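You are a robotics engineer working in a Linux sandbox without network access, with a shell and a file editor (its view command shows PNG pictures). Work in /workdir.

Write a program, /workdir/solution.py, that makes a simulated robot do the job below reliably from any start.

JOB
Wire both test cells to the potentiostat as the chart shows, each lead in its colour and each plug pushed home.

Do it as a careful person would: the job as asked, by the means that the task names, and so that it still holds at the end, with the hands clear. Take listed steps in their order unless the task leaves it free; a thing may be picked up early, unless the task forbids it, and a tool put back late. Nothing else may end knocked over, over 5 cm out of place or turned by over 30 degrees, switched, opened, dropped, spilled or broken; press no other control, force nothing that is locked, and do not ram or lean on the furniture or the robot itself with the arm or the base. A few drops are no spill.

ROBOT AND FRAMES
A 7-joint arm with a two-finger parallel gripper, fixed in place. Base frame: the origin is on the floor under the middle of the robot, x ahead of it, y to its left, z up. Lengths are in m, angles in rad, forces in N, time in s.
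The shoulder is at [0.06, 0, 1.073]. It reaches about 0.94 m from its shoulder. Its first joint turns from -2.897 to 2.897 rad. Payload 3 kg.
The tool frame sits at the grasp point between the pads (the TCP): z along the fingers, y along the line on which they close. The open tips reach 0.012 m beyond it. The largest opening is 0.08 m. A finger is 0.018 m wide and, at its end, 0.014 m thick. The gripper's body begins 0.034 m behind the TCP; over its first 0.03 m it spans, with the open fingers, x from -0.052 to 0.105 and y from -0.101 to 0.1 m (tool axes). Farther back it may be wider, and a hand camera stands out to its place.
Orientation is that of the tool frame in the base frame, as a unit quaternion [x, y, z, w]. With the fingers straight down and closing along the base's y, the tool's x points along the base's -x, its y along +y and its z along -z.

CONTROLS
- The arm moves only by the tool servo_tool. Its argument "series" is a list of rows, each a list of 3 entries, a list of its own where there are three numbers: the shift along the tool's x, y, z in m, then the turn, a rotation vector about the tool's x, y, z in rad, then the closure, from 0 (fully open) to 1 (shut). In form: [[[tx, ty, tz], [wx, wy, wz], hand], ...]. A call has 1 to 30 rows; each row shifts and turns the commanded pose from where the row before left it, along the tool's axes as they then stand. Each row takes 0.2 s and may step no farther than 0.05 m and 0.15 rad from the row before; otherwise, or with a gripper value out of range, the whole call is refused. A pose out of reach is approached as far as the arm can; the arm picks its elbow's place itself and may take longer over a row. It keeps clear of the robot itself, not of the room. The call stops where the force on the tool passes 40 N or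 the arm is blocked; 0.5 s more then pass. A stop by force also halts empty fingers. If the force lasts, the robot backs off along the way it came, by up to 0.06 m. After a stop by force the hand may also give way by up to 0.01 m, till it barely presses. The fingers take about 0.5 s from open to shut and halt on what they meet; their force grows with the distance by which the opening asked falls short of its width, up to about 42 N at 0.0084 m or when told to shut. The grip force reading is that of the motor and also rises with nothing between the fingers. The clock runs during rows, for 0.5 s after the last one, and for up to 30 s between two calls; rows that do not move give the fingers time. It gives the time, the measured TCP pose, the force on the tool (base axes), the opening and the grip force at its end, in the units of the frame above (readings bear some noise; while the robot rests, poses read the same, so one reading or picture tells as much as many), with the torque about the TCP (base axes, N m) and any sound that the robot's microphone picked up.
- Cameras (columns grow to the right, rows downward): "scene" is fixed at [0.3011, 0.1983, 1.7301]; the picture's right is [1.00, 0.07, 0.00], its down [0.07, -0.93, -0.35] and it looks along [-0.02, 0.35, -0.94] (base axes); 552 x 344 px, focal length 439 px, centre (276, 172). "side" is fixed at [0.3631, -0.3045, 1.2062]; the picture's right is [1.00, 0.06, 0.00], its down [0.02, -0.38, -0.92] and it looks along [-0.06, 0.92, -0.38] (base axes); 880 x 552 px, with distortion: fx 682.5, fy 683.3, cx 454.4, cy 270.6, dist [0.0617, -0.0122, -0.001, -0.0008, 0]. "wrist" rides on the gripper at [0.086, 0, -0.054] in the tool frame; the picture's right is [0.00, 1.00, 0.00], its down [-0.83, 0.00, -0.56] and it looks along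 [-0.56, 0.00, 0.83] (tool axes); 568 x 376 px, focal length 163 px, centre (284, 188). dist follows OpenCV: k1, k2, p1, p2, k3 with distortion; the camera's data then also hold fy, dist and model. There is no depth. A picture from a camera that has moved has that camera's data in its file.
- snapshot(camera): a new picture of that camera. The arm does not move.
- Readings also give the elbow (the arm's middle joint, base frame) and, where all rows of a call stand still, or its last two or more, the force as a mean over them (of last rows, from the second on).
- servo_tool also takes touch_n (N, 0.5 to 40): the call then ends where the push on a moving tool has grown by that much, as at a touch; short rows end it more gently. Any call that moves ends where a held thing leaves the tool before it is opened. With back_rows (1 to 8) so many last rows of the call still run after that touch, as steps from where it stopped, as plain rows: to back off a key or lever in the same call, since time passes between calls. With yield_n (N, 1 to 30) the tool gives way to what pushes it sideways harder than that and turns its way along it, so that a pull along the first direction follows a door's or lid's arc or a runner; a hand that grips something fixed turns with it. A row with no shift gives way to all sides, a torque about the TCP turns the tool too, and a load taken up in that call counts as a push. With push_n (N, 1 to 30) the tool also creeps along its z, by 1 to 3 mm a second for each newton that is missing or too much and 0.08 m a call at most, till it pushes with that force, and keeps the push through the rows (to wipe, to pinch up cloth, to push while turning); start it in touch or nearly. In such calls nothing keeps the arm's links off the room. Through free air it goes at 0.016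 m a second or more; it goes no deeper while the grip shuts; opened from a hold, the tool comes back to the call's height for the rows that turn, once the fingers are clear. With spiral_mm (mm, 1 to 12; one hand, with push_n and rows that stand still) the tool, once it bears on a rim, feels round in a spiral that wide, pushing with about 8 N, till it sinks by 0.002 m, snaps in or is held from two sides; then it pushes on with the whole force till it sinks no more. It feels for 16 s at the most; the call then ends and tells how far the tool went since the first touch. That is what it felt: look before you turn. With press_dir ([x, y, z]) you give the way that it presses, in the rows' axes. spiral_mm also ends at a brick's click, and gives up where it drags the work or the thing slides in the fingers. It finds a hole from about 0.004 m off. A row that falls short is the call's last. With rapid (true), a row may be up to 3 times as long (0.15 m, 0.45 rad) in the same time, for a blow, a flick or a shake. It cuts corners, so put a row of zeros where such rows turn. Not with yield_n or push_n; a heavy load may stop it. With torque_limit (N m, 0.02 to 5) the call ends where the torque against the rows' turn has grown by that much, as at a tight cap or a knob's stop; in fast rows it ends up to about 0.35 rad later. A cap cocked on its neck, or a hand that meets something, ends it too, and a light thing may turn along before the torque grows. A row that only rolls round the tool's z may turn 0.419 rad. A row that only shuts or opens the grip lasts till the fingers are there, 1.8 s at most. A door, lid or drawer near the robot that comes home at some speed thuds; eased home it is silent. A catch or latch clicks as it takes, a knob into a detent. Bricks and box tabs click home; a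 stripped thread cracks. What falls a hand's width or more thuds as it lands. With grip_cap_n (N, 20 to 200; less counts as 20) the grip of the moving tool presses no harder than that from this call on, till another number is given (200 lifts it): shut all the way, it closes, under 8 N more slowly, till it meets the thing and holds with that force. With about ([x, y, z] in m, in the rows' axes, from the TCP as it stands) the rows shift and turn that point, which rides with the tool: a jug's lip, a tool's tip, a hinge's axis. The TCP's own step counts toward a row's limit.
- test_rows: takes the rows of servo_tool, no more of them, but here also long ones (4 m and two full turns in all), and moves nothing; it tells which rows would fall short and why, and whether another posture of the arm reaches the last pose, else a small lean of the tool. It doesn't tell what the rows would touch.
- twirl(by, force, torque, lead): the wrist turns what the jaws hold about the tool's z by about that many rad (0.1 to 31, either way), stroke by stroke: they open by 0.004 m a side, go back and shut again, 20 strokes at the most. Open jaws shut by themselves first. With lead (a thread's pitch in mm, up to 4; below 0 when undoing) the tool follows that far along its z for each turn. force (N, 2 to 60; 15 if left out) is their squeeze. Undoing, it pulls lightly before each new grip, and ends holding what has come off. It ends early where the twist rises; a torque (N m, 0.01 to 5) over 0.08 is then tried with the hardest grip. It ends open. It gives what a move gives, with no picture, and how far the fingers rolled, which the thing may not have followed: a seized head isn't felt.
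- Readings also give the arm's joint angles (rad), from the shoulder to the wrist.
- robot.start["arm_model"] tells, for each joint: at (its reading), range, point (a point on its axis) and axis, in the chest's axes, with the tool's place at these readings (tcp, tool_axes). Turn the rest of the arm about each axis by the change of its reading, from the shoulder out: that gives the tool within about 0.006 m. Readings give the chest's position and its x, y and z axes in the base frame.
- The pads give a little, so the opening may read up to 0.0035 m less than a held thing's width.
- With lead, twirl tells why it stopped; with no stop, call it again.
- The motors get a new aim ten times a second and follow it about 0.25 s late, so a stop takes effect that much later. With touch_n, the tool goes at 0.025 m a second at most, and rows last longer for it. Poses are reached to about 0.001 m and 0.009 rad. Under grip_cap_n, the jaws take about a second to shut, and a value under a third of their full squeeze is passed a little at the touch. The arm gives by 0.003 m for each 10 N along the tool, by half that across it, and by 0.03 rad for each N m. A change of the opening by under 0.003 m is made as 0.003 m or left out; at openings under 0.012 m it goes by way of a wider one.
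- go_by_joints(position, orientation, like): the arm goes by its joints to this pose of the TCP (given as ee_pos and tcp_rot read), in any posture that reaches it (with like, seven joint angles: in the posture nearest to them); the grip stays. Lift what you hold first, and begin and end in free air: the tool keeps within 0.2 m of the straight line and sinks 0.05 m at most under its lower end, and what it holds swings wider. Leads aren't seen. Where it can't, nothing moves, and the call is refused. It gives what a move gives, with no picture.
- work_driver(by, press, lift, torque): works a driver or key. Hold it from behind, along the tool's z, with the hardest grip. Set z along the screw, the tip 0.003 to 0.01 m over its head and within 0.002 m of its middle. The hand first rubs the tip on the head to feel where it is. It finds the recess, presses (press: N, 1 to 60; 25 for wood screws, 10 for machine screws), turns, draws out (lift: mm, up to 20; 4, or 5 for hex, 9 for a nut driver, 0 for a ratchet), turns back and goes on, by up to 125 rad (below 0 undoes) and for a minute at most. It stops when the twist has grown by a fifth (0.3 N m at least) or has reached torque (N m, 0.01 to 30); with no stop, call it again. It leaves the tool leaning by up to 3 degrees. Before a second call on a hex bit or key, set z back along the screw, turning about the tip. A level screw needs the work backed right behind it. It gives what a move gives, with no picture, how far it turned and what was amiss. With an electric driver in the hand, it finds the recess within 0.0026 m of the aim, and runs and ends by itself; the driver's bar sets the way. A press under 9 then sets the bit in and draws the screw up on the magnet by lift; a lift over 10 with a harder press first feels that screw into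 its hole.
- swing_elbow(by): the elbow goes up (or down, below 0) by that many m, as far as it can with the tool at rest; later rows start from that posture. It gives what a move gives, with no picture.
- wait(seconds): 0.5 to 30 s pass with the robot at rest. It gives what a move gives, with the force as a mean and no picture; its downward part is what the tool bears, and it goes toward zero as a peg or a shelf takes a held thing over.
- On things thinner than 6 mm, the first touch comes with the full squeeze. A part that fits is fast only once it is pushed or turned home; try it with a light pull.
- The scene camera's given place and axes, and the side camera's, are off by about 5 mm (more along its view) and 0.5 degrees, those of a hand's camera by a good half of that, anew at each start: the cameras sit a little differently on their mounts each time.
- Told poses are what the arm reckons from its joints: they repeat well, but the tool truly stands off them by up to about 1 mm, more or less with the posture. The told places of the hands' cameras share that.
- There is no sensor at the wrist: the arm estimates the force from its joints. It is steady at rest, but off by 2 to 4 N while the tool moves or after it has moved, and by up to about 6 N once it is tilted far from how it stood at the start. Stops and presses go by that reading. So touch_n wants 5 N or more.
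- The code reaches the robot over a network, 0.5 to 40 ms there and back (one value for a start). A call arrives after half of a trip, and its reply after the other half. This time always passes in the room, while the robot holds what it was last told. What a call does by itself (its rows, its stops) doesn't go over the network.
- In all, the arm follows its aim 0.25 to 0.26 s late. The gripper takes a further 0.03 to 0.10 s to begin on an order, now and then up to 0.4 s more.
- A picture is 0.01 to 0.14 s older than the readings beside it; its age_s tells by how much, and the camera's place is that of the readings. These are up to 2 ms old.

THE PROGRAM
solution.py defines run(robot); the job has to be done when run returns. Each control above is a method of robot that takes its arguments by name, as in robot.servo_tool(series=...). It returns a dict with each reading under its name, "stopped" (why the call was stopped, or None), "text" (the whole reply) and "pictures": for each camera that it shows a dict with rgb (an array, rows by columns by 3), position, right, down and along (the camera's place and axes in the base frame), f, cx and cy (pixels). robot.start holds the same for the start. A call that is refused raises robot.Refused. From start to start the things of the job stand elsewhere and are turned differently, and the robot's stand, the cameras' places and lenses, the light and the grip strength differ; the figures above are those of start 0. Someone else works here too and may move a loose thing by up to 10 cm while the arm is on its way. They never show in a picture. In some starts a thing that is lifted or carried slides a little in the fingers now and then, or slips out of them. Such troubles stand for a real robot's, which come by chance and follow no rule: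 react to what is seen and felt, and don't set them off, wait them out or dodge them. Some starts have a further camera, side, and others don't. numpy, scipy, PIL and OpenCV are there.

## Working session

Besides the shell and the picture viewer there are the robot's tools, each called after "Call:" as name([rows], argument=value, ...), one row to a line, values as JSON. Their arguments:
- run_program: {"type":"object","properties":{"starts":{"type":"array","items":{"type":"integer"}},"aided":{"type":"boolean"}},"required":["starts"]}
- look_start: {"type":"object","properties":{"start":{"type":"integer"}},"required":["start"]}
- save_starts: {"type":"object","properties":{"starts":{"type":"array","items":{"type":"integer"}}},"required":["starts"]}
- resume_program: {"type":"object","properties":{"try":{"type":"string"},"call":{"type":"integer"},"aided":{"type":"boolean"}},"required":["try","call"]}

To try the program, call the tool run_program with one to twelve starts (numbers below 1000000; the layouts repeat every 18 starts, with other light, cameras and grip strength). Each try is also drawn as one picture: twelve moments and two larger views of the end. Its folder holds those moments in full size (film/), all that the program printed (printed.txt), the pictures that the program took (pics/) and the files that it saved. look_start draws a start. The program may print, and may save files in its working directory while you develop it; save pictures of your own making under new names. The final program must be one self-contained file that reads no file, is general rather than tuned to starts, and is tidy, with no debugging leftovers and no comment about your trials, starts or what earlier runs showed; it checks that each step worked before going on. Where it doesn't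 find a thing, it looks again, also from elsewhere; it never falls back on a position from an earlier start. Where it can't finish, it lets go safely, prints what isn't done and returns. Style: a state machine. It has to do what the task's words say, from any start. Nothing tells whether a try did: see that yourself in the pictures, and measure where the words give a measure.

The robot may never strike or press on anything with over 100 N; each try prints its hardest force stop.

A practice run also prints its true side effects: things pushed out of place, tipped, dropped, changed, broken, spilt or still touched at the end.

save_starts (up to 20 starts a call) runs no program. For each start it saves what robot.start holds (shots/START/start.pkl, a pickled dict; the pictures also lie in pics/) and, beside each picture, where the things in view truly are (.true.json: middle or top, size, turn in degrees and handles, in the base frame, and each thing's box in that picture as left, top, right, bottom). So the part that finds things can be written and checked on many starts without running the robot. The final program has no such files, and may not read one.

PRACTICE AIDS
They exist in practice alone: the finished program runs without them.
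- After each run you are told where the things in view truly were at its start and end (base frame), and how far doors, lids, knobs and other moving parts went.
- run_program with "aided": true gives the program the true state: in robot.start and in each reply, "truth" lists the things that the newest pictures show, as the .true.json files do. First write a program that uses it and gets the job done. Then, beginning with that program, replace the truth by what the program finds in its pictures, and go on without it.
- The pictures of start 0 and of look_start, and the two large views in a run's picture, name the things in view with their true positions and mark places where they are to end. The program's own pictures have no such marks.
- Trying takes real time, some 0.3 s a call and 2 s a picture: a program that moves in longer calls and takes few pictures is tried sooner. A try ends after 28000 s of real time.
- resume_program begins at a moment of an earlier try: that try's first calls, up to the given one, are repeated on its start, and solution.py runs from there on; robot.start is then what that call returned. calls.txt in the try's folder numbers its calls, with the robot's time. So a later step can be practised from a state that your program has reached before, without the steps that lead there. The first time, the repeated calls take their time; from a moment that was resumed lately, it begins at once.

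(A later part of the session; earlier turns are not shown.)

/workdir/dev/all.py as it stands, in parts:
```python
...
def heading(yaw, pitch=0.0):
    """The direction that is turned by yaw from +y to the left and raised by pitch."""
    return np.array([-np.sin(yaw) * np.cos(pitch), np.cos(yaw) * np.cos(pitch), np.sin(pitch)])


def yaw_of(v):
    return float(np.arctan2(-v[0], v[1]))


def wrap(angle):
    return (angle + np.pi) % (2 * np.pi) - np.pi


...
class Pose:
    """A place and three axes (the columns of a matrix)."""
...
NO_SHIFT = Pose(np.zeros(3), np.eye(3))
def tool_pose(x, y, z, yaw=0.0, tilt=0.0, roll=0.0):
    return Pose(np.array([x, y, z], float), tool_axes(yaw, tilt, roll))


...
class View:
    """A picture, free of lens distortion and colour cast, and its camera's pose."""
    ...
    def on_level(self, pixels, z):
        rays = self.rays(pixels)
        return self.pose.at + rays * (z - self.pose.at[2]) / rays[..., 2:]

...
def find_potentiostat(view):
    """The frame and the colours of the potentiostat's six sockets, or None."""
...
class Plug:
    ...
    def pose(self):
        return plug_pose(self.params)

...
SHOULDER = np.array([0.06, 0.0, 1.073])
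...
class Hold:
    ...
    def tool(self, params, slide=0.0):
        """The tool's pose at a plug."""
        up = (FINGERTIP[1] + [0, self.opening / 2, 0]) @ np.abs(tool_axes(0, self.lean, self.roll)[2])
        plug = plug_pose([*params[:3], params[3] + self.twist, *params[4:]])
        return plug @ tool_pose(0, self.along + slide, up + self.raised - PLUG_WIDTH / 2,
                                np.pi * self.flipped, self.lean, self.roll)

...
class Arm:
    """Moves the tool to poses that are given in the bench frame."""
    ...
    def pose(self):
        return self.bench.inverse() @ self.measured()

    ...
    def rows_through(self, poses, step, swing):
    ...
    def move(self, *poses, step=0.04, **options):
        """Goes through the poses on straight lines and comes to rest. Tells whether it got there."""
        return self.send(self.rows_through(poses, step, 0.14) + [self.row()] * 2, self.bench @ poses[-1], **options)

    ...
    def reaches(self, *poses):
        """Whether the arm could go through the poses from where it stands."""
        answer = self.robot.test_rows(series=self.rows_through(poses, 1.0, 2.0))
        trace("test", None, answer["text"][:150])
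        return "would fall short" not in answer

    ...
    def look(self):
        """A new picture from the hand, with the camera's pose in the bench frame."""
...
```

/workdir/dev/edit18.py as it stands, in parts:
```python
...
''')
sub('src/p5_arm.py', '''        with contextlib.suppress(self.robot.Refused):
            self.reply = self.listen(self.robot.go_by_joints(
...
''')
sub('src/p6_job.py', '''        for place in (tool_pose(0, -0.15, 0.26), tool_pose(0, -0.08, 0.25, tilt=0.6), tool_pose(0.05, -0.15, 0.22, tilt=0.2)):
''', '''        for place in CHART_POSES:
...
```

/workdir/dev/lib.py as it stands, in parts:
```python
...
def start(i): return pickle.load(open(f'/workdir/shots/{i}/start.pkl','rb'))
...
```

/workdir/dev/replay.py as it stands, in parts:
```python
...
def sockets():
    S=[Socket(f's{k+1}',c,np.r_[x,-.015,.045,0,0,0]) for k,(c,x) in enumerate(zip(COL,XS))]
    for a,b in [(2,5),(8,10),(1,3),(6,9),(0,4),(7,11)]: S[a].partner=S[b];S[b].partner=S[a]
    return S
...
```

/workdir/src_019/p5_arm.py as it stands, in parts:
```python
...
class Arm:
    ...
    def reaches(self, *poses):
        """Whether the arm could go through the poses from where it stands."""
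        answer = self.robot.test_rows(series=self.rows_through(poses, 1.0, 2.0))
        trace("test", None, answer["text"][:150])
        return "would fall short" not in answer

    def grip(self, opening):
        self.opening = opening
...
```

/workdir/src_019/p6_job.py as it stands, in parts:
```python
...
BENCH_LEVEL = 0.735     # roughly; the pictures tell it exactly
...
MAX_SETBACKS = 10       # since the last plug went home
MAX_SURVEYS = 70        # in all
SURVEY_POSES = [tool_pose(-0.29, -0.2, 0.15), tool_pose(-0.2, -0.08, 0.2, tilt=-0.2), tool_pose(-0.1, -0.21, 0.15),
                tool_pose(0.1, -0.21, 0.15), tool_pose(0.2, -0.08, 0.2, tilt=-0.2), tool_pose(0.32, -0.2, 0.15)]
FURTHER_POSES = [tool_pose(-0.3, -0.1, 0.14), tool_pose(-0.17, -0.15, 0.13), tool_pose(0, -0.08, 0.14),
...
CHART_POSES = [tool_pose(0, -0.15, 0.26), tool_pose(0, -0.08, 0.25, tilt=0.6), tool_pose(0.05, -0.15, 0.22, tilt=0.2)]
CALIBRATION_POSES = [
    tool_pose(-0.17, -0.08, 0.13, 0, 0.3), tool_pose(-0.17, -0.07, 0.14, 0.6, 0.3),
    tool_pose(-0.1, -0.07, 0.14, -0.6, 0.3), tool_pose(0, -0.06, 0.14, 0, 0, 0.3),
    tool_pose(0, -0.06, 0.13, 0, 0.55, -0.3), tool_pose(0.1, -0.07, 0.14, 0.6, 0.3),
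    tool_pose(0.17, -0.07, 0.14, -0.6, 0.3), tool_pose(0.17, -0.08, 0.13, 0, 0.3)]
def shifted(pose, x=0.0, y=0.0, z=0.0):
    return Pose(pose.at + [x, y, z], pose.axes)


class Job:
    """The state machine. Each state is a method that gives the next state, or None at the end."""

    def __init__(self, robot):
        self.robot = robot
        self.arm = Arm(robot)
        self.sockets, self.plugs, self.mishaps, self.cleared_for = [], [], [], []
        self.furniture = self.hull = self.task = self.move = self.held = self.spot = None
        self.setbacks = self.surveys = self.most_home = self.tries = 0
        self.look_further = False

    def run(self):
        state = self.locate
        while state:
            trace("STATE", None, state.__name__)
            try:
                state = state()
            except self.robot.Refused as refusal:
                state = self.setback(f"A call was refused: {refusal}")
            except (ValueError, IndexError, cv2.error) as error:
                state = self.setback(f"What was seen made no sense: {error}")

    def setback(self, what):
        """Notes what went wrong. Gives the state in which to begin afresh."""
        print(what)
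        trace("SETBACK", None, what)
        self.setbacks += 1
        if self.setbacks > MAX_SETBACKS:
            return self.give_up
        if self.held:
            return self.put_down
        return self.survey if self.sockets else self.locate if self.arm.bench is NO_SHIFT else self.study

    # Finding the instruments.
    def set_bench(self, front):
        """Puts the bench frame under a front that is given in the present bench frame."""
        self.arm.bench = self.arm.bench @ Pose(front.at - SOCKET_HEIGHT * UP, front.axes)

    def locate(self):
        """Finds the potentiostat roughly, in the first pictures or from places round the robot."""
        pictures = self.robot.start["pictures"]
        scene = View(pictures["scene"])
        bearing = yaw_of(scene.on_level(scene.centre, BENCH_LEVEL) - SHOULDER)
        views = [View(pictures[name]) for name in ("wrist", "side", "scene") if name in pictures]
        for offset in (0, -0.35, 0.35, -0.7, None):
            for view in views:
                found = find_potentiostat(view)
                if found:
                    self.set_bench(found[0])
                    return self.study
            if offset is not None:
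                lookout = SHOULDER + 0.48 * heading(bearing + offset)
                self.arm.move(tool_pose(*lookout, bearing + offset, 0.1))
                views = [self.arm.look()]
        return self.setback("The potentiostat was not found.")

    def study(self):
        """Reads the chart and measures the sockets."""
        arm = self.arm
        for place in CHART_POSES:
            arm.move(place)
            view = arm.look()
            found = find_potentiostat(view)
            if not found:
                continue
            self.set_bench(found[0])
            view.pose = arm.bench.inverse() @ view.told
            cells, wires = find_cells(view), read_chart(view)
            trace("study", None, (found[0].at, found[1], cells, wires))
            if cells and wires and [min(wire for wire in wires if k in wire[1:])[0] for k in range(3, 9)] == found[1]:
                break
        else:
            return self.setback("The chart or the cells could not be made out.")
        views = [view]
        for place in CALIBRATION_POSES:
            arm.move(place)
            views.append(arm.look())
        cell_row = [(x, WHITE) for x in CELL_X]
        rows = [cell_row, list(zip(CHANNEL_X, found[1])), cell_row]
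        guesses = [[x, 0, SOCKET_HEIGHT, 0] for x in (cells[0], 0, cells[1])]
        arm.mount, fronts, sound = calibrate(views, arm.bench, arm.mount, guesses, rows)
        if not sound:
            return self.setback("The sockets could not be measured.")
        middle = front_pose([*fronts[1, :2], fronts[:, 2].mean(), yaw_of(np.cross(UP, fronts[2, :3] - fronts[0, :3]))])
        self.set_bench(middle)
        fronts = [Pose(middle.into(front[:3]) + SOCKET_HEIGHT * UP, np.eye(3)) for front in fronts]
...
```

View /workdir/dev/a.png

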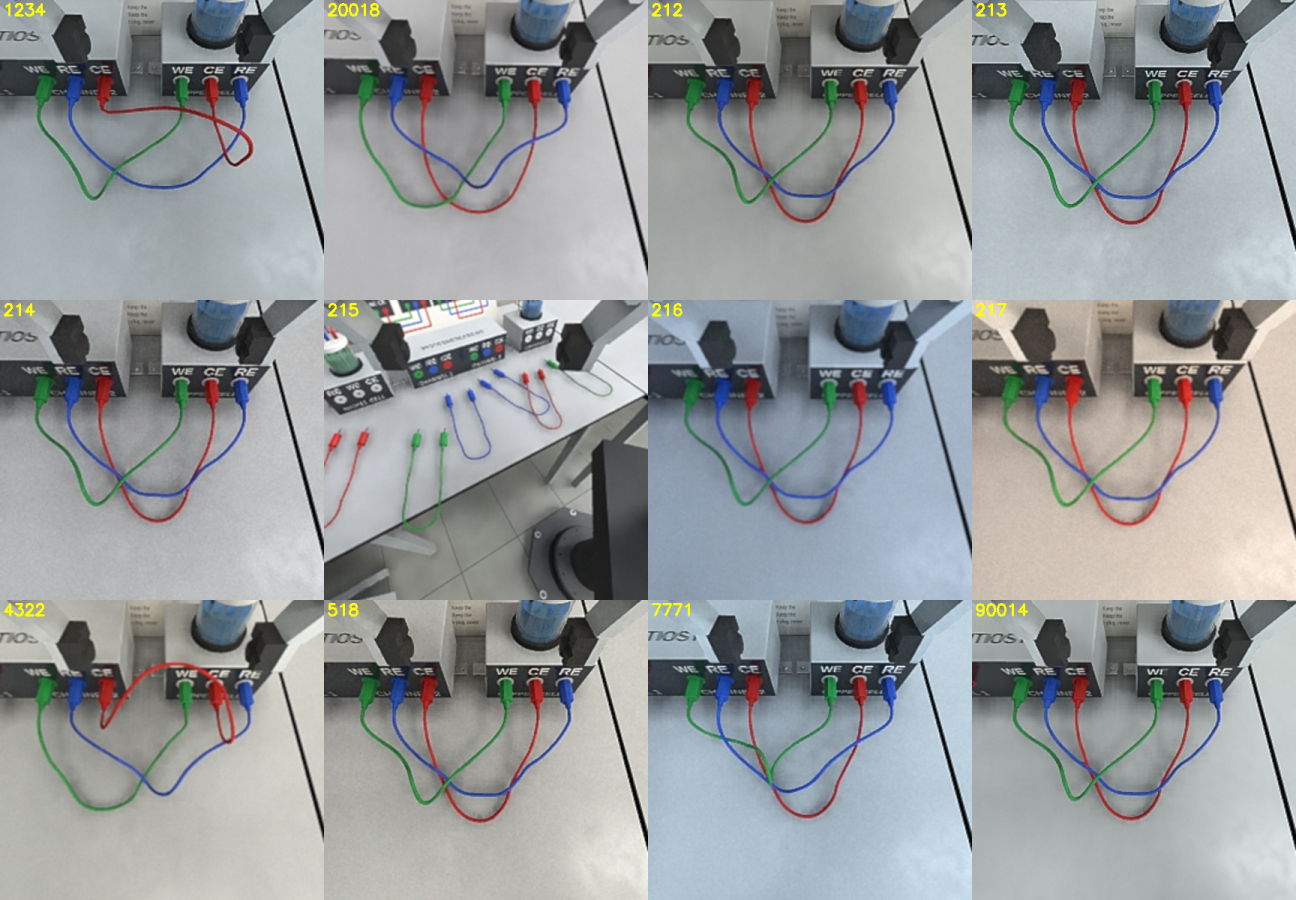

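```bash
cd /workdir; python - <<'E'
p='src/p6_job.py'; s=open(p).read()
def rep(a,b):
    global s
    assert s.count(a)==1,a
    s=s.replace(a,b)
rep('''MAX_SURVEYS = 70        # in all
''','''MAX_SURVEYS = 70        # in all
BEHIND_MAST = 1.9       # a bearing from the shoulder at which the arm can rise beside the camera's mast
''')
rep('''    return Pose(pose.at + [x, y, z], pose.axes)

''','''    return Pose(pose.at + [x, y, z], pose.axes)


def round_shoulder(bearing, radius=0.48, height=SHOULDER[2], tilt=0.1, twist=0.0):
    """A pose in the base frame, at a bearing and a distance from the shoulder. It faces away, but for the twist."""
    x, y, _ = SHOULDER + radius * heading(bearing)
    return tool_pose(x, y, height, bearing + twist, tilt)


def way_over_mast(tool, bearing):
    """Waypoints that take the arm out from behind the camera's mast, over its top and down at a bearing."""
    here = yaw_of(tool.at - SHOULDER)
    twist = wrap(yaw_of(-tool.axes[:, 0]) - here)
    way = [round_shoulder(yaw, 0.52, 1.15, 0, twist) for yaw in np.linspace(here, BEHIND_MAST, 5)[1:]]
    way += [round_shoulder(BEHIND_MAST, 0.5, 1.25, 0.2), round_shoulder(BEHIND_MAST, 0.45, 1.6, 1.0)]
    way += [round_shoulder(yaw, 0.25, 1.85, 1.6) for yaw in np.linspace(BEHIND_MAST, bearing, 5)]
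    return way + [round_shoulder(bearing, 0.45, 1.6, 1.0), round_shoulder(bearing)]

''')
rep('''        self.arm = Arm(robot)
''','''        self.arm = Arm(robot)
        scene = View(robot.start["pictures"]["scene"])
        self.bearing = yaw_of(scene.on_level(scene.centre, BENCH_LEVEL) - SHOULDER)
''')
rep('''        state = self.locate
        while''','''        state = self.set_out
        while''')
rep('''        return self.survey if self.sockets else self.locate if self.arm.bench is NO_SHIFT else self.study
''','''        return self.survey if self.sockets else self.set_out
''')
a=s.index('    def locate(self):'); b=s.index('    def study(self):')
s=s[:a]+'''    def set_out(self):
        """Sees to it that the hand can get over the bench: the camera's mast may stand in the arm's way."""
        arm = self.arm
        arm.bench = NO_SHIFT
        if not arm.reaches(*[round_shoulder(self.bearing + offset) for offset in (0, -0.5)]):
            way = way_over_mast(arm.pose, self.bearing)
            if arm.reaches(*way) and not arm.move(*way):
                return self.setback("The arm did not get past the camera's mast.")
        return self.locate

    def locate(self):
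        """Finds the potentiostat roughly: at first in the pictures at hand, else from places round the robot."""
        pictures = {} if self.setbacks else self.robot.start["pictures"]
        views = [View(pictures[name]) for name in ("wrist", "side", "scene") if name in pictures]
        for offset in (*np.roll([-0.35, 0.35, -0.7, 0], self.setbacks or 1), None):
            for view in views:
                found = find_potentiostat(view)
                if found:
                    self.set_bench(found[0])
                    return self.study
            if offset is not None:
                self.arm.move(round_shoulder(self.bearing + offset))
                views = [self.arm.look()]
        return self.setback("The potentiostat was not found.")

'''+s[b:]
rep('''        for place in CHART_POSES:
            arm.move(place)
            view = arm.look()
''','''        for place in CHART_POSES:
            if not arm.move(place):
                return self.setback("The hand did not get in front of the chart.")
            view = arm.look()
''')
open(p,'w').write(s)
E
cat > dev/probe.py <<'E'

def run(robot):
    job = Job(robot)
    arm = job.arm
    print('bearing', round(job.bearing,2), 'here', round(yaw_of(arm.pose.at - SHOULDER),2), robot.start['joint angles'])
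    def t(*p): return robot.test_rows(series=arm.rows_through(p, 1.0, 2.0))['text'][:130]
    print('A', t(round_shoulder(job.bearing)))
    print('B', t(round_shoulder(job.bearing), round_shoulder(job.bearing-.5)))
    print('W', t(*way_over_mast(arm.pose, job.bearing)))
    s = job.locate()
    print(s.__name__, yaw_of(arm.bench.at - SHOULDER), np.linalg.norm((arm.bench.at - SHOULDER)[:2]))
    print('C', t(*CHART_POSES))
    print('D', t(*CHART_POSES, *CALIBRATION_POSES))
E
dev/mk.sh dev/probe.py
```

```text
(no output)
```

Call:
run_program(starts=[215,317,340,311,347,337,357,333], aided=true)

```text
start 215: the program ran to its end; ended at 0 s after 5 calls; force stops 0; side effects: none; picture: runs/029_start215/film.png
truly, at the start (base frame, m): green lead middle [-0.047, 0.545, 0.739]; green plug middle [0.045, 0.609, 0.743], turned -71.0 degrees; green plug middle [0.064, 0.552, 0.743], turned -71.0 degrees; blue lead middle [0.101, 0.502, 0.739]; blue plug middle [0.173, 0.588, 0.743], turned -56.0 degrees; blue plug middle [0.207, 0.539, 0.743], turned -56.0 degrees; red lead middle [-0.097, 0.715, 0.739]; red plug middle [-0.006, 0.781, 0.743], turned -70.0 degrees; red plug middle [0.015, 0.724, 0.743], turned -70.0 degrees; green lead middle [0.358, 0.246, 0.739]; green plug middle [0.396, 0.352, 0.743], turned -36.0 degrees; green plug middle [0.445, 0.317, 0.743], turned -36.0 degrees; blue lead middle [0.24, 0.407, 0.739]; blue plug middle [0.257, 0.517, 0.743], turned -27.0 degrees; blue plug middle [0.312, 0.493, 0.743], turned -24.0 degrees; red lead middle [0.227, 0.353, 0.74]
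truly, at the end (base frame, m): green lead middle [-0.047, 0.545, 0.739]; green plug middle [0.045, 0.609, 0.743], turned -71.0 degrees; green plug middle [0.064, 0.552, 0.743], turned -71.0 degrees; blue lead middle [0.101, 0.502, 0.739]; blue plug middle [0.173, 0.588, 0.743], turned -56.0 degrees; blue plug middle [0.207, 0.539, 0.743], turned -56.0 degrees; red lead middle [-0.097, 0.715, 0.739]; red plug middle [-0.006, 0.781, 0.743], turned -70.0 degrees; red plug middle [0.015, 0.724, 0.743], turned -70.0 degrees; green lead middle [0.358, 0.246, 0.739]; green plug middle [0.396, 0.352, 0.743], turned -36.0 degrees; green plug middle [0.445, 0.317, 0.743], turned -36.0 degrees; blue lead middle [0.24, 0.407, 0.739]; blue plug middle [0.257, 0.517, 0.743], turned -27.0 degrees; blue plug middle [0.312, 0.493, 0.743], turned -24.0 degrees; red lead middle [0.227, 0.353, 0.74]
bearing -0.04 here 0.58 [1.061, -0.586, 0.96, 2.327, 0.503, 1.223, 1.747]
A would fall short: row 1 (row 1: the arm would meet the robot's body; short by 0.165 m and 0.89 rad; another posture of the arm rea
B would fall short: row 1, 2 (row 1: the arm would meet the robot's body; short by 0.165 m and 0.89 rad; another posture of the arm 
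W every row is in reach
study -0.36864280170243285 0.6325180991169561
C would fall short: row 1, 2, 3 (row 1: the arm would meet the robot's body; short by 0.273 m and 0.541 rad; another posture of the 
D would fall short: row 1, 2, 3, 4, 5, 6, 7, 8, 9, 10, 11 (row 1: the arm would meet the robot's body; short by 0.273 m and 0.541 ra

start 317: the program ran to its end; ended at 0 s after 5 calls; force stops 0; side effects: none; picture: runs/029_start317/film.png
truly, at the start (base frame, m): green lead middle [0.068, 0.526, 0.739]; green plug middle [0.118, 0.626, 0.743], turned -42.0 degrees; green plug middle [0.163, 0.586, 0.743], turned -42.0 degrees; blue lead middle [0.162, 0.446, 0.739]; blue plug middle [0.2, 0.551, 0.743], turned -36.0 degrees; blue plug middle [0.249, 0.516, 0.743], turned -36.0 degrees; red lead middle [-0.093, 0.554, 0.738]; red plug middle [-0.029, 0.646, 0.743], turned -50.0 degrees; red plug middle [0.01, 0.6, 0.743], turned -50.0 degrees; green lead middle [0.329, 0.177, 0.739]; green plug middle [0.402, 0.262, 0.743], turned -56.0 degrees; green plug middle [0.435, 0.212, 0.743], turned -56.0 degrees; blue lead middle [0.229, 0.333, 0.739]; blue plug middle [0.257, 0.441, 0.743], turned -30.0 degrees; blue plug middle [0.309, 0.411, 0.743], turned -30.0 degrees; red lead middle [0.267, 0.258, 0.739]
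truly, at the end (base frame, m): green lead middle [0.068, 0.526, 0.739]; green plug middle [0.118, 0.626, 0.743], turned -42.0 degrees; green plug middle [0.163, 0.586, 0.743], turned -42.0 degrees; blue lead middle [0.162, 0.446, 0.739]; blue plug middle [0.2, 0.551, 0.743], turned -36.0 degrees; blue plug middle [0.249, 0.516, 0.743], turned -36.0 degrees; red lead middle [-0.093, 0.554, 0.738]; red plug middle [-0.029, 0.646, 0.743], turned -50.0 degrees; red plug middle [0.01, 0.6, 0.743], turned -50.0 degrees; green lead middle [0.329, 0.177, 0.739]; green plug middle [0.402, 0.262, 0.743], turned -56.0 degrees; green plug middle [0.435, 0.212, 0.743], turned -56.0 degrees; blue lead middle [0.229, 0.333, 0.739]; blue plug middle [0.257, 0.441, 0.743], turned -30.0 degrees; blue plug middle [0.309, 0.411, 0.743], turned -30.0 degrees; red lead middle [0.267, 0.258, 0.739]
bearing -0.13 here 0.51 [0.97, -0.778, 0.897, 2.36, 0.593, 1.374, 1.567]
A would fall short: row 1 (row 1: the arm would meet the robot's body; short by 0.205 m and 1.012 rad; another posture of the arm re
B would fall short: row 1, 2 (row 1: the arm would meet the robot's body; short by 0.205 m and 1.012 rad; another posture of the arm
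W every row is in reach
study -0.4519759474167709 0.6202054647189785
C would fall short: row 1, 2, 3 (row 1: the arm would meet the robot's body; short by 0.311 m and 0.593 rad; another posture of the 
D would fall short: row 1, 2, 3, 4, 5, 6, 7, 8, 9, 10, 11 (row 1: the arm would meet the robot's body; short by 0.311 m and 0.593 ra

start 340: the program ran to its end; ended at 0 s after 5 calls; force stops 0; side effects: none; picture: runs/029_start340/film.png
truly, at the start (base frame, m): green lead middle [0.035, 0.484, 0.739]; green plug middle [0.067, 0.592, 0.743], turned -33.0 degrees; green plug middle [0.118, 0.559, 0.743], turned -33.0 degrees; blue lead middle [0.147, 0.501, 0.739]; blue plug middle [0.178, 0.609, 0.743], turned -32.0 degrees; blue plug middle [0.229, 0.578, 0.743], turned -32.0 degrees; red lead middle [0.022, 0.611, 0.739]; red plug middle [0.028, 0.723, 0.743], turned -19.0 degrees; red plug middle [0.085, 0.704, 0.743], turned -19.0 degrees; green lead middle [0.382, 0.173, 0.74]; green plug middle [0.442, 0.269, 0.743], turned -48.0 degrees; green plug middle [0.482, 0.222, 0.743], turned -48.0 degrees; blue lead middle [0.171, 0.398, 0.739]; blue plug middle [0.271, 0.449, 0.743], turned -78.0 degrees; blue plug middle [0.283, 0.39, 0.743], turned -78.0 degrees; red lead middle [0.374, 0.267, 0.739]
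truly, at the end (base frame, m): green lead middle [0.035, 0.484, 0.739]; green plug middle [0.067, 0.592, 0.743], turned -33.0 degrees; green plug middle [0.118, 0.559, 0.743], turned -33.0 degrees; blue lead middle [0.147, 0.501, 0.739]; blue plug middle [0.178, 0.609, 0.743], turned -32.0 degrees; blue plug middle [0.229, 0.578, 0.743], turned -32.0 degrees; red lead middle [0.022, 0.611, 0.739]; red plug middle [0.028, 0.723, 0.743], turned -19.0 degrees; red plug middle [0.085, 0.704, 0.743], turned -19.0 degrees; green lead middle [0.382, 0.173, 0.74]; green plug middle [0.442, 0.269, 0.743], turned -48.0 degrees; green plug middle [0.482, 0.222, 0.743], turned -48.0 degrees; blue lead middle [0.171, 0.398, 0.739]; blue plug middle [0.271, 0.449, 0.743], turned -78.0 degrees; blue plug middle [0.283, 0.39, 0.743], turned -78.0 degrees; red lead middle [0.374, 0.267, 0.739]
bearing -0.24 here 0.32 [0.906, -0.195, 0.956, 2.257, 0.188, 1.007, 1.752]
A every row is in reach
B every row is in reach
W would fall short: row 1, 2, 3, 4, 5, 6, 7, 8, 9, 10, 11, 12, 13 (row 1: the arm would meet the robot's body; short by 0.101 m and 
study -0.4416622865653044 0.6194720850778391
C every row is in reach
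D every row is in reach

start 311: the program ran to its end; ended at 3 s after 7 calls; force stops 0; side effects: none; picture: runs/029_start311/film.png
truly, at the start (base frame, m): green lead middle [0.108, 0.573, 0.739]; green plug middle [0.201, 0.635, 0.743], turned -72.0 degrees; green plug middle [0.219, 0.578, 0.743], turned -72.0 degrees; blue lead middle [0.231, 0.488, 0.739]; blue plug middle [0.306, 0.572, 0.743], turned -57.0 degrees; blue plug middle [0.339, 0.521, 0.743], turned -57.0 degrees; red lead middle [0.05, 0.666, 0.739]; red plug middle [0.102, 0.766, 0.743], turned -43.0 degrees; red plug middle [0.146, 0.725, 0.743], turned -43.0 degrees; green lead middle [0.477, 0.196, 0.739]; green plug middle [0.544, 0.286, 0.743], turned -53.0 degrees; green plug middle [0.581, 0.238, 0.743], turned -52.0 degrees; blue lead middle [0.325, 0.345, 0.739]; blue plug middle [0.345, 0.456, 0.743], turned -25.0 degrees; blue plug middle [0.399, 0.43, 0.743], turned -28.0 degrees; red lead middle [0.412, 0.328, 0.739]
truly, at the end (base frame, m): green lead middle [0.108, 0.573, 0.739]; green plug middle [0.201, 0.635, 0.743], turned -72.0 degrees; green plug middle [0.219, 0.578, 0.743], turned -72.0 degrees; blue lead middle [0.231, 0.488, 0.739]; blue plug middle [0.306, 0.572, 0.743], turned -57.0 degrees; blue plug middle [0.339, 0.521, 0.743], turned -57.0 degrees; red lead middle [0.05, 0.666, 0.739]; red plug middle [0.102, 0.766, 0.743], turned -43.0 degrees; red plug middle [0.146, 0.725, 0.743], turned -43.0 degrees; green lead middle [0.477, 0.196, 0.739]; green plug middle [0.544, 0.286, 0.743], turned -53.0 degrees; green plug middle [0.581, 0.238, 0.743], turned -52.0 degrees; blue lead middle [0.325, 0.345, 0.739]; blue plug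 middle [0.345, 0.456, 0.743], turned -25.0 degrees; blue plug middle [0.399, 0.43, 0.743], turned -28.0 degrees; red lead middle [0.412, 0.328, 0.739]
bearing -0.65 here 0.16 [0.761, -0.403, 0.922, 2.407, 0.374, 1.023, 1.442]
A every row is in reach
B every row is in reach
W would fall short: row 1, 2, 3, 4, 5, 6, 7, 8, 9, 10, 11, 12, 13 (row 1: the arm would meet the robot's body; short by 0.037 m and 
study -0.5440281426918006 0.6513111368703904
C every row is in reach
D every row is in reach

start 347: the program ran to its end; ended at 0 s after 5 calls; force stops 0; side effects: none; picture: runs/029_start347/film.png
truly, at the start (base frame, m): green lead middle [0.108, 0.573, 0.739]; green plug middle [0.201, 0.635, 0.743], turned -72.0 degrees; green plug middle [0.22, 0.578, 0.743], turned -72.0 degrees; blue lead middle [0.232, 0.488, 0.739]; blue plug middle [0.306, 0.572, 0.743], turned -57.0 degrees; blue plug middle [0.339, 0.521, 0.743], turned -57.0 degrees; red lead middle [0.051, 0.666, 0.739]; red plug middle [0.103, 0.766, 0.743], turned -43.0 degrees; red plug middle [0.146, 0.725, 0.743], turned -43.0 degrees; green lead middle [0.477, 0.196, 0.739]; green plug middle [0.544, 0.286, 0.743], turned -53.0 degrees; green plug middle [0.581, 0.238, 0.743], turned -53.0 degrees; blue lead middle [0.325, 0.345, 0.739]; blue plug middle [0.345, 0.456, 0.743], turned -25.0 degrees; blue plug middle [0.399, 0.43, 0.743], turned -28.0 degrees; red lead middle [0.412, 0.328, 0.739]
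truly, at the end (base frame, m): green lead middle [0.108, 0.573, 0.739]; green plug middle [0.201, 0.635, 0.743], turned -72.0 degrees; green plug middle [0.22, 0.578, 0.743], turned -72.0 degrees; blue lead middle [0.232, 0.488, 0.739]; blue plug middle [0.306, 0.572, 0.743], turned -57.0 degrees; blue plug middle [0.339, 0.521, 0.743], turned -57.0 degrees; red lead middle [0.051, 0.666, 0.739]; red plug middle [0.103, 0.766, 0.743], turned -43.0 degrees; red plug middle [0.146, 0.725, 0.743], turned -43.0 degrees; green lead middle [0.477, 0.196, 0.739]; green plug middle [0.544, 0.286, 0.743], turned -53.0 degrees; green plug middle [0.581, 0.238, 0.743], turned -53.0 degrees; blue lead middle [0.325, 0.345, 0.739]; blue plug middle [0.345, 0.456, 0.743], turned -25.0 degrees; blue plug middle [0.399, 0.43, 0.743], turned -28.0 degrees; red lead middle [0.412, 0.328, 0.739]
bearing -0.3 here 0.29 [0.925, -0.161, 0.913, 2.253, 0.152, 0.991, 1.749]
A every row is in reach
B every row is in reach
W would fall short: row 1, 2, 3, 4, 5, 6, 7, 8, 9, 10, 11, 12, 13 (row 1: the arm would meet the robot's body; short by 0.091 m and 
study -0.5520127884820066 0.6546005962086286
C every row is in reach
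D every row is in reach

start 337: the program ran to its end; ended at 0 s after 5 calls; force stops 0; side effects: none; picture: runs/029_start337/film.png
truly, at the start (base frame, m): green lead middle [0.016, 0.521, 0.739]; green plug middle [0.054, 0.626, 0.743], turned -36.0 degrees; green plug middle [0.103, 0.591, 0.743], turned -36.0 degrees; blue lead middle [0.111, 0.45, 0.739]; blue plug middle [0.158, 0.552, 0.743], turned -40.0 degrees; blue plug middle [0.204, 0.514, 0.743], turned -40.0 degrees; red lead middle [-0.093, 0.779, 0.738]; red plug middle [0.011, 0.821, 0.743], turned -83.0 degrees; red plug middle [0.018, 0.762, 0.743], turned -83.0 degrees; green lead middle [0.387, 0.252, 0.739]; green plug middle [0.417, 0.361, 0.743], turned -31.0 degrees; green plug middle [0.468, 0.33, 0.743], turned -31.0 degrees; blue lead middle [0.238, 0.415, 0.739]; blue plug middle [0.277, 0.519, 0.743], turned -35.0 degrees; blue plug middle [0.327, 0.485, 0.743], turned -35.0 degrees; red lead middle [0.277, 0.296, 0.739]
truly, at the end (base frame, m): green lead middle [0.016, 0.521, 0.739]; green plug middle [0.054, 0.626, 0.743], turned -36.0 degrees; green plug middle [0.103, 0.591, 0.743], turned -36.0 degrees; blue lead middle [0.111, 0.45, 0.739]; blue plug middle [0.158, 0.552, 0.743], turned -40.0 degrees; blue plug middle [0.204, 0.514, 0.743], turned -40.0 degrees; red lead middle [-0.093, 0.779, 0.738]; red plug middle [0.011, 0.821, 0.743], turned -83.0 degrees; red plug middle [0.018, 0.762, 0.743], turned -83.0 degrees; green lead middle [0.387, 0.252, 0.739]; green plug middle [0.417, 0.361, 0.743], turned -31.0 degrees; green plug middle [0.468, 0.33, 0.743], turned -31.0 degrees; blue lead middle [0.238, 0.415, 0.739]; blue plug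 middle [0.277, 0.519, 0.743], turned -35.0 degrees; blue plug middle [0.327, 0.485, 0.743], turned -35.0 degrees; red lead middle [0.277, 0.296, 0.739]
bearing -0.12 here 0.15 [0.859, -0.431, 0.787, 2.34, 0.328, 1.136, 1.454]
A every row is in reach
B every row is in reach
W would fall short: row 1, 2, 3, 4, 5, 6, 7, 8, 9, 10, 11, 12, 13 (row 1: the arm would meet the robot's body; short by 0.022 m and 
study -0.3691340530169821 0.6360998049341462
C every row is in reach
D every row is in reach

start 357: the program ran to its end; ended at 0 s after 5 calls; force stops 0; side effects: none; picture: runs/029_start357/film.png
truly, at the start (base frame, m): green lead middle [0.078, 0.617, 0.739]; green plug middle [0.154, 0.7, 0.743], turned -58.0 degrees; green plug middle [0.185, 0.649, 0.743], turned -58.0 degrees; blue lead middle [0.169, 0.514, 0.739]; blue plug middle [0.237, 0.604, 0.743], turned -53.0 degrees; blue plug middle [0.273, 0.556, 0.743], turned -53.0 degrees; red lead middle [-0.04, 0.641, 0.739]; red plug middle [0.023, 0.734, 0.743], turned -50.0 degrees; red plug middle [0.062, 0.688, 0.743], turned -50.0 degrees; green lead middle [0.412, 0.268, 0.739]; green plug middle [0.508, 0.325, 0.743], turned -75.0 degrees; green plug middle [0.524, 0.267, 0.743], turned -75.0 degrees; blue lead middle [0.27, 0.365, 0.739]; blue plug middle [0.31, 0.47, 0.743], turned -36.0 degrees; blue plug middle [0.358, 0.434, 0.743], turned -36.0 degrees; red lead middle [0.365, 0.253, 0.74]
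truly, at the end (base frame, m): green lead middle [0.078, 0.617, 0.739]; green plug middle [0.154, 0.7, 0.743], turned -58.0 degrees; green plug middle [0.185, 0.649, 0.743], turned -58.0 degrees; blue lead middle [0.169, 0.514, 0.739]; blue plug middle [0.237, 0.604, 0.743], turned -53.0 degrees; blue plug middle [0.273, 0.556, 0.743], turned -53.0 degrees; red lead middle [-0.04, 0.641, 0.739]; red plug middle [0.023, 0.734, 0.743], turned -50.0 degrees; red plug middle [0.062, 0.688, 0.743], turned -50.0 degrees; green lead middle [0.412, 0.268, 0.739]; green plug middle [0.508, 0.325, 0.743], turned -75.0 degrees; green plug middle [0.524, 0.267, 0.743], turned -75.0 degrees; blue lead middle [0.27, 0.365, 0.739]; blue plug middle [0.31, 0.47, 0.743], turned -36.0 degrees; blue plug middle [0.358, 0.434, 0.743], turned -36.0 degrees; red lead middle [0.365, 0.253, 0.74]
bearing -0.55 here 0.35 [2.185, 0.143, -0.272, 2.04, 0.045, 0.963, 1.89]
A every row is in reach
B every row is in reach
W would fall short: row 1, 2, 3, 4, 5, 6, 7, 8, 9, 10, 11, 12, 13 (row 1: the arm would meet the robot's body; short by 0.14 m and 0
study -0.4630592365441153 0.6662525152651941
C every row is in reach
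D every row is in reach

start 333: the program crashed; ended at 0 s after 3 calls; force stops 0; side effects: none; picture: runs/029_start333/film.png
truly, at the start (base frame, m): green lead middle [0.587, 0.058, 0.739]; green plug middle [0.679, -0.007, 0.743], turned -141.0 degrees; green plug middle [0.632, -0.045, 0.743], turned -141.0 degrees; blue lead middle [0.562, -0.074, 0.739]; blue plug middle [0.668, -0.112, 0.743], turned -125.0 degrees; blue plug middle [0.634, -0.161, 0.743], turned -125.0 degrees; red lead middle [0.696, 0.113, 0.739]; red plug middle [0.801, 0.073, 0.743], turned -126.0 degrees; red plug middle [0.765, 0.025, 0.743], turned -126.0 degrees; green lead middle [0.238, -0.34, 0.739]; green plug middle [0.347, -0.368, 0.743], turned -120.0 degrees; green plug middle [0.316, -0.42, 0.743], turned -120.0 degrees; blue lead middle [0.451, -0.185, 0.739]; blue plug middle [0.561, -0.201, 0.743], turned -113.0 degrees; blue plug middle [0.541, -0.253, 0.743], turned -114.0 degrees; red lead middle [0.344, -0.309, 0.74]
truly, at the end (base frame, m): green lead middle [0.587, 0.058, 0.739]; green plug middle [0.679, -0.007, 0.743], turned -141.0 degrees; green plug middle [0.632, -0.045, 0.743], turned -141.0 degrees; blue lead middle [0.562, -0.074, 0.739]; blue plug middle [0.668, -0.112, 0.743], turned -125.0 degrees; blue plug middle [0.634, -0.161, 0.743], turned -125.0 degrees; red lead middle [0.696, 0.113, 0.739]; red plug middle [0.801, 0.073, 0.743], turned -126.0 degrees; red plug middle [0.765, 0.025, 0.743], turned -126.0 degrees; green lead middle [0.238, -0.34, 0.739]; green plug middle [0.347, -0.368, 0.743], turned -120.0 degrees; green plug middle [0.316, -0.42, 0.743], turned -120.0 degrees; blue lead middle [0.451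, -0.185, 0.739]; blue plug middle [0.561, -0.201, 0.743], turned -113.0 degrees; blue plug middle [0.541, -0.253, 0.743], turned -114.0 degrees; red lead middle [0.344, -0.309, 0.74]
bearing -2.06 here -2.02 [-0.068, -0.396, -0.346, 2.403, -0.147, 1.115, -0.325]
A every row is in reach
B every row is in reach
Traceback (most recent call last):
  File "solution.py", line 1691, in run
    print('W', t(*way_over_mast(arm.pose, job.bearing)))
               ~^^^^^^^^^^^^^^^^^^^^^^^^^^^^^^^^^^^^^^^
  File "solution.py", line 1688, in t
    def t(*p): return robot.test_rows(series=arm.rows_through(p, 1.0, 2.0))['text'][:130]
                      ~~~~~~~~~~~~~~~^^^^^^^^^^^^^^^^^^^^^^^^^^^^^^^^^^^^^^
Refused: row 13 goes too far
```

```bash
cd /workdir; python - <<'E'
def edit(p,pairs):
    s=open(p).read()
    for a,b in pairs:
        assert s.count(a)==1,a
        s=s.replace(a,b)
    open(p,'w').write(s)
edit('src/p6_job.py',[
('np.roll([-0.35, 0.35, -0.7, 0], self.setbacks or 1)','np.roll([0, -0.35, 0.35, -0.7], -self.setbacks)'),
('''        for place in CALIBRATION_POSES:
            arm.move(place)
''','''        for place in CALIBRATION_POSES:
            if not arm.move(place) and arm.reply["stopped"]:
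                return self.setback("The hand met something in front of the sockets.")
'''),
])
edit('src/p5_arm.py',[
('''        answer = self.robot.test_rows(series=self.rows_through(poses, 1.0, 2.0))
''','''        try:
            answer = self.robot.test_rows(series=self.rows_through(poses, 1.0, 2.0))
        except self.robot.Refused:
            return False
'''),
])
E
grep -n "would fall short" -r src; dev/final.sh; sed -n '/def set_out/,/def study/p' solution.py
```

```text
src/p5_arm.py:86:        return "would fall short" not in answer
1629 lines; longest 120
undefined set()
    def set_out(self):
        """Sees to it that the hand can get over the bench: the camera's mast may stand in the arm's way."""
        arm = self.arm
        arm.bench = NO_SHIFT
        if not arm.reaches(*[round_shoulder(self.bearing + offset) for offset in (0, -0.5)]):
            way = way_over_mast(arm.pose, self.bearing)
            if arm.reaches(*way) and not arm.move(*way):
                return self.setback("The arm did not get past the camera's mast.")
        return self.locate

    def locate(self):
        """Finds the potentiostat roughly: at first in the pictures at hand, else from places round the robot."""
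        pictures = {} if self.setbacks else self.robot.start["pictures"]
        views = [View(pictures[name]) for name in ("wrist", "side", "scene") if name in pictures]
        for offset in (*np.roll([0, -0.35, 0.35, -0.7], -self.setbacks), None):
            for view in views:
                found = find_potentiostat(view)
                if found:
                    self.set_bench(found[0])
                    return self.study
            if offset is not None:
                self.arm.move(round_shoulder(self.bearing + offset))
                views = [self.arm.look()]
        return self.setback("The potentiostat was not found.")

    def study(self):
```

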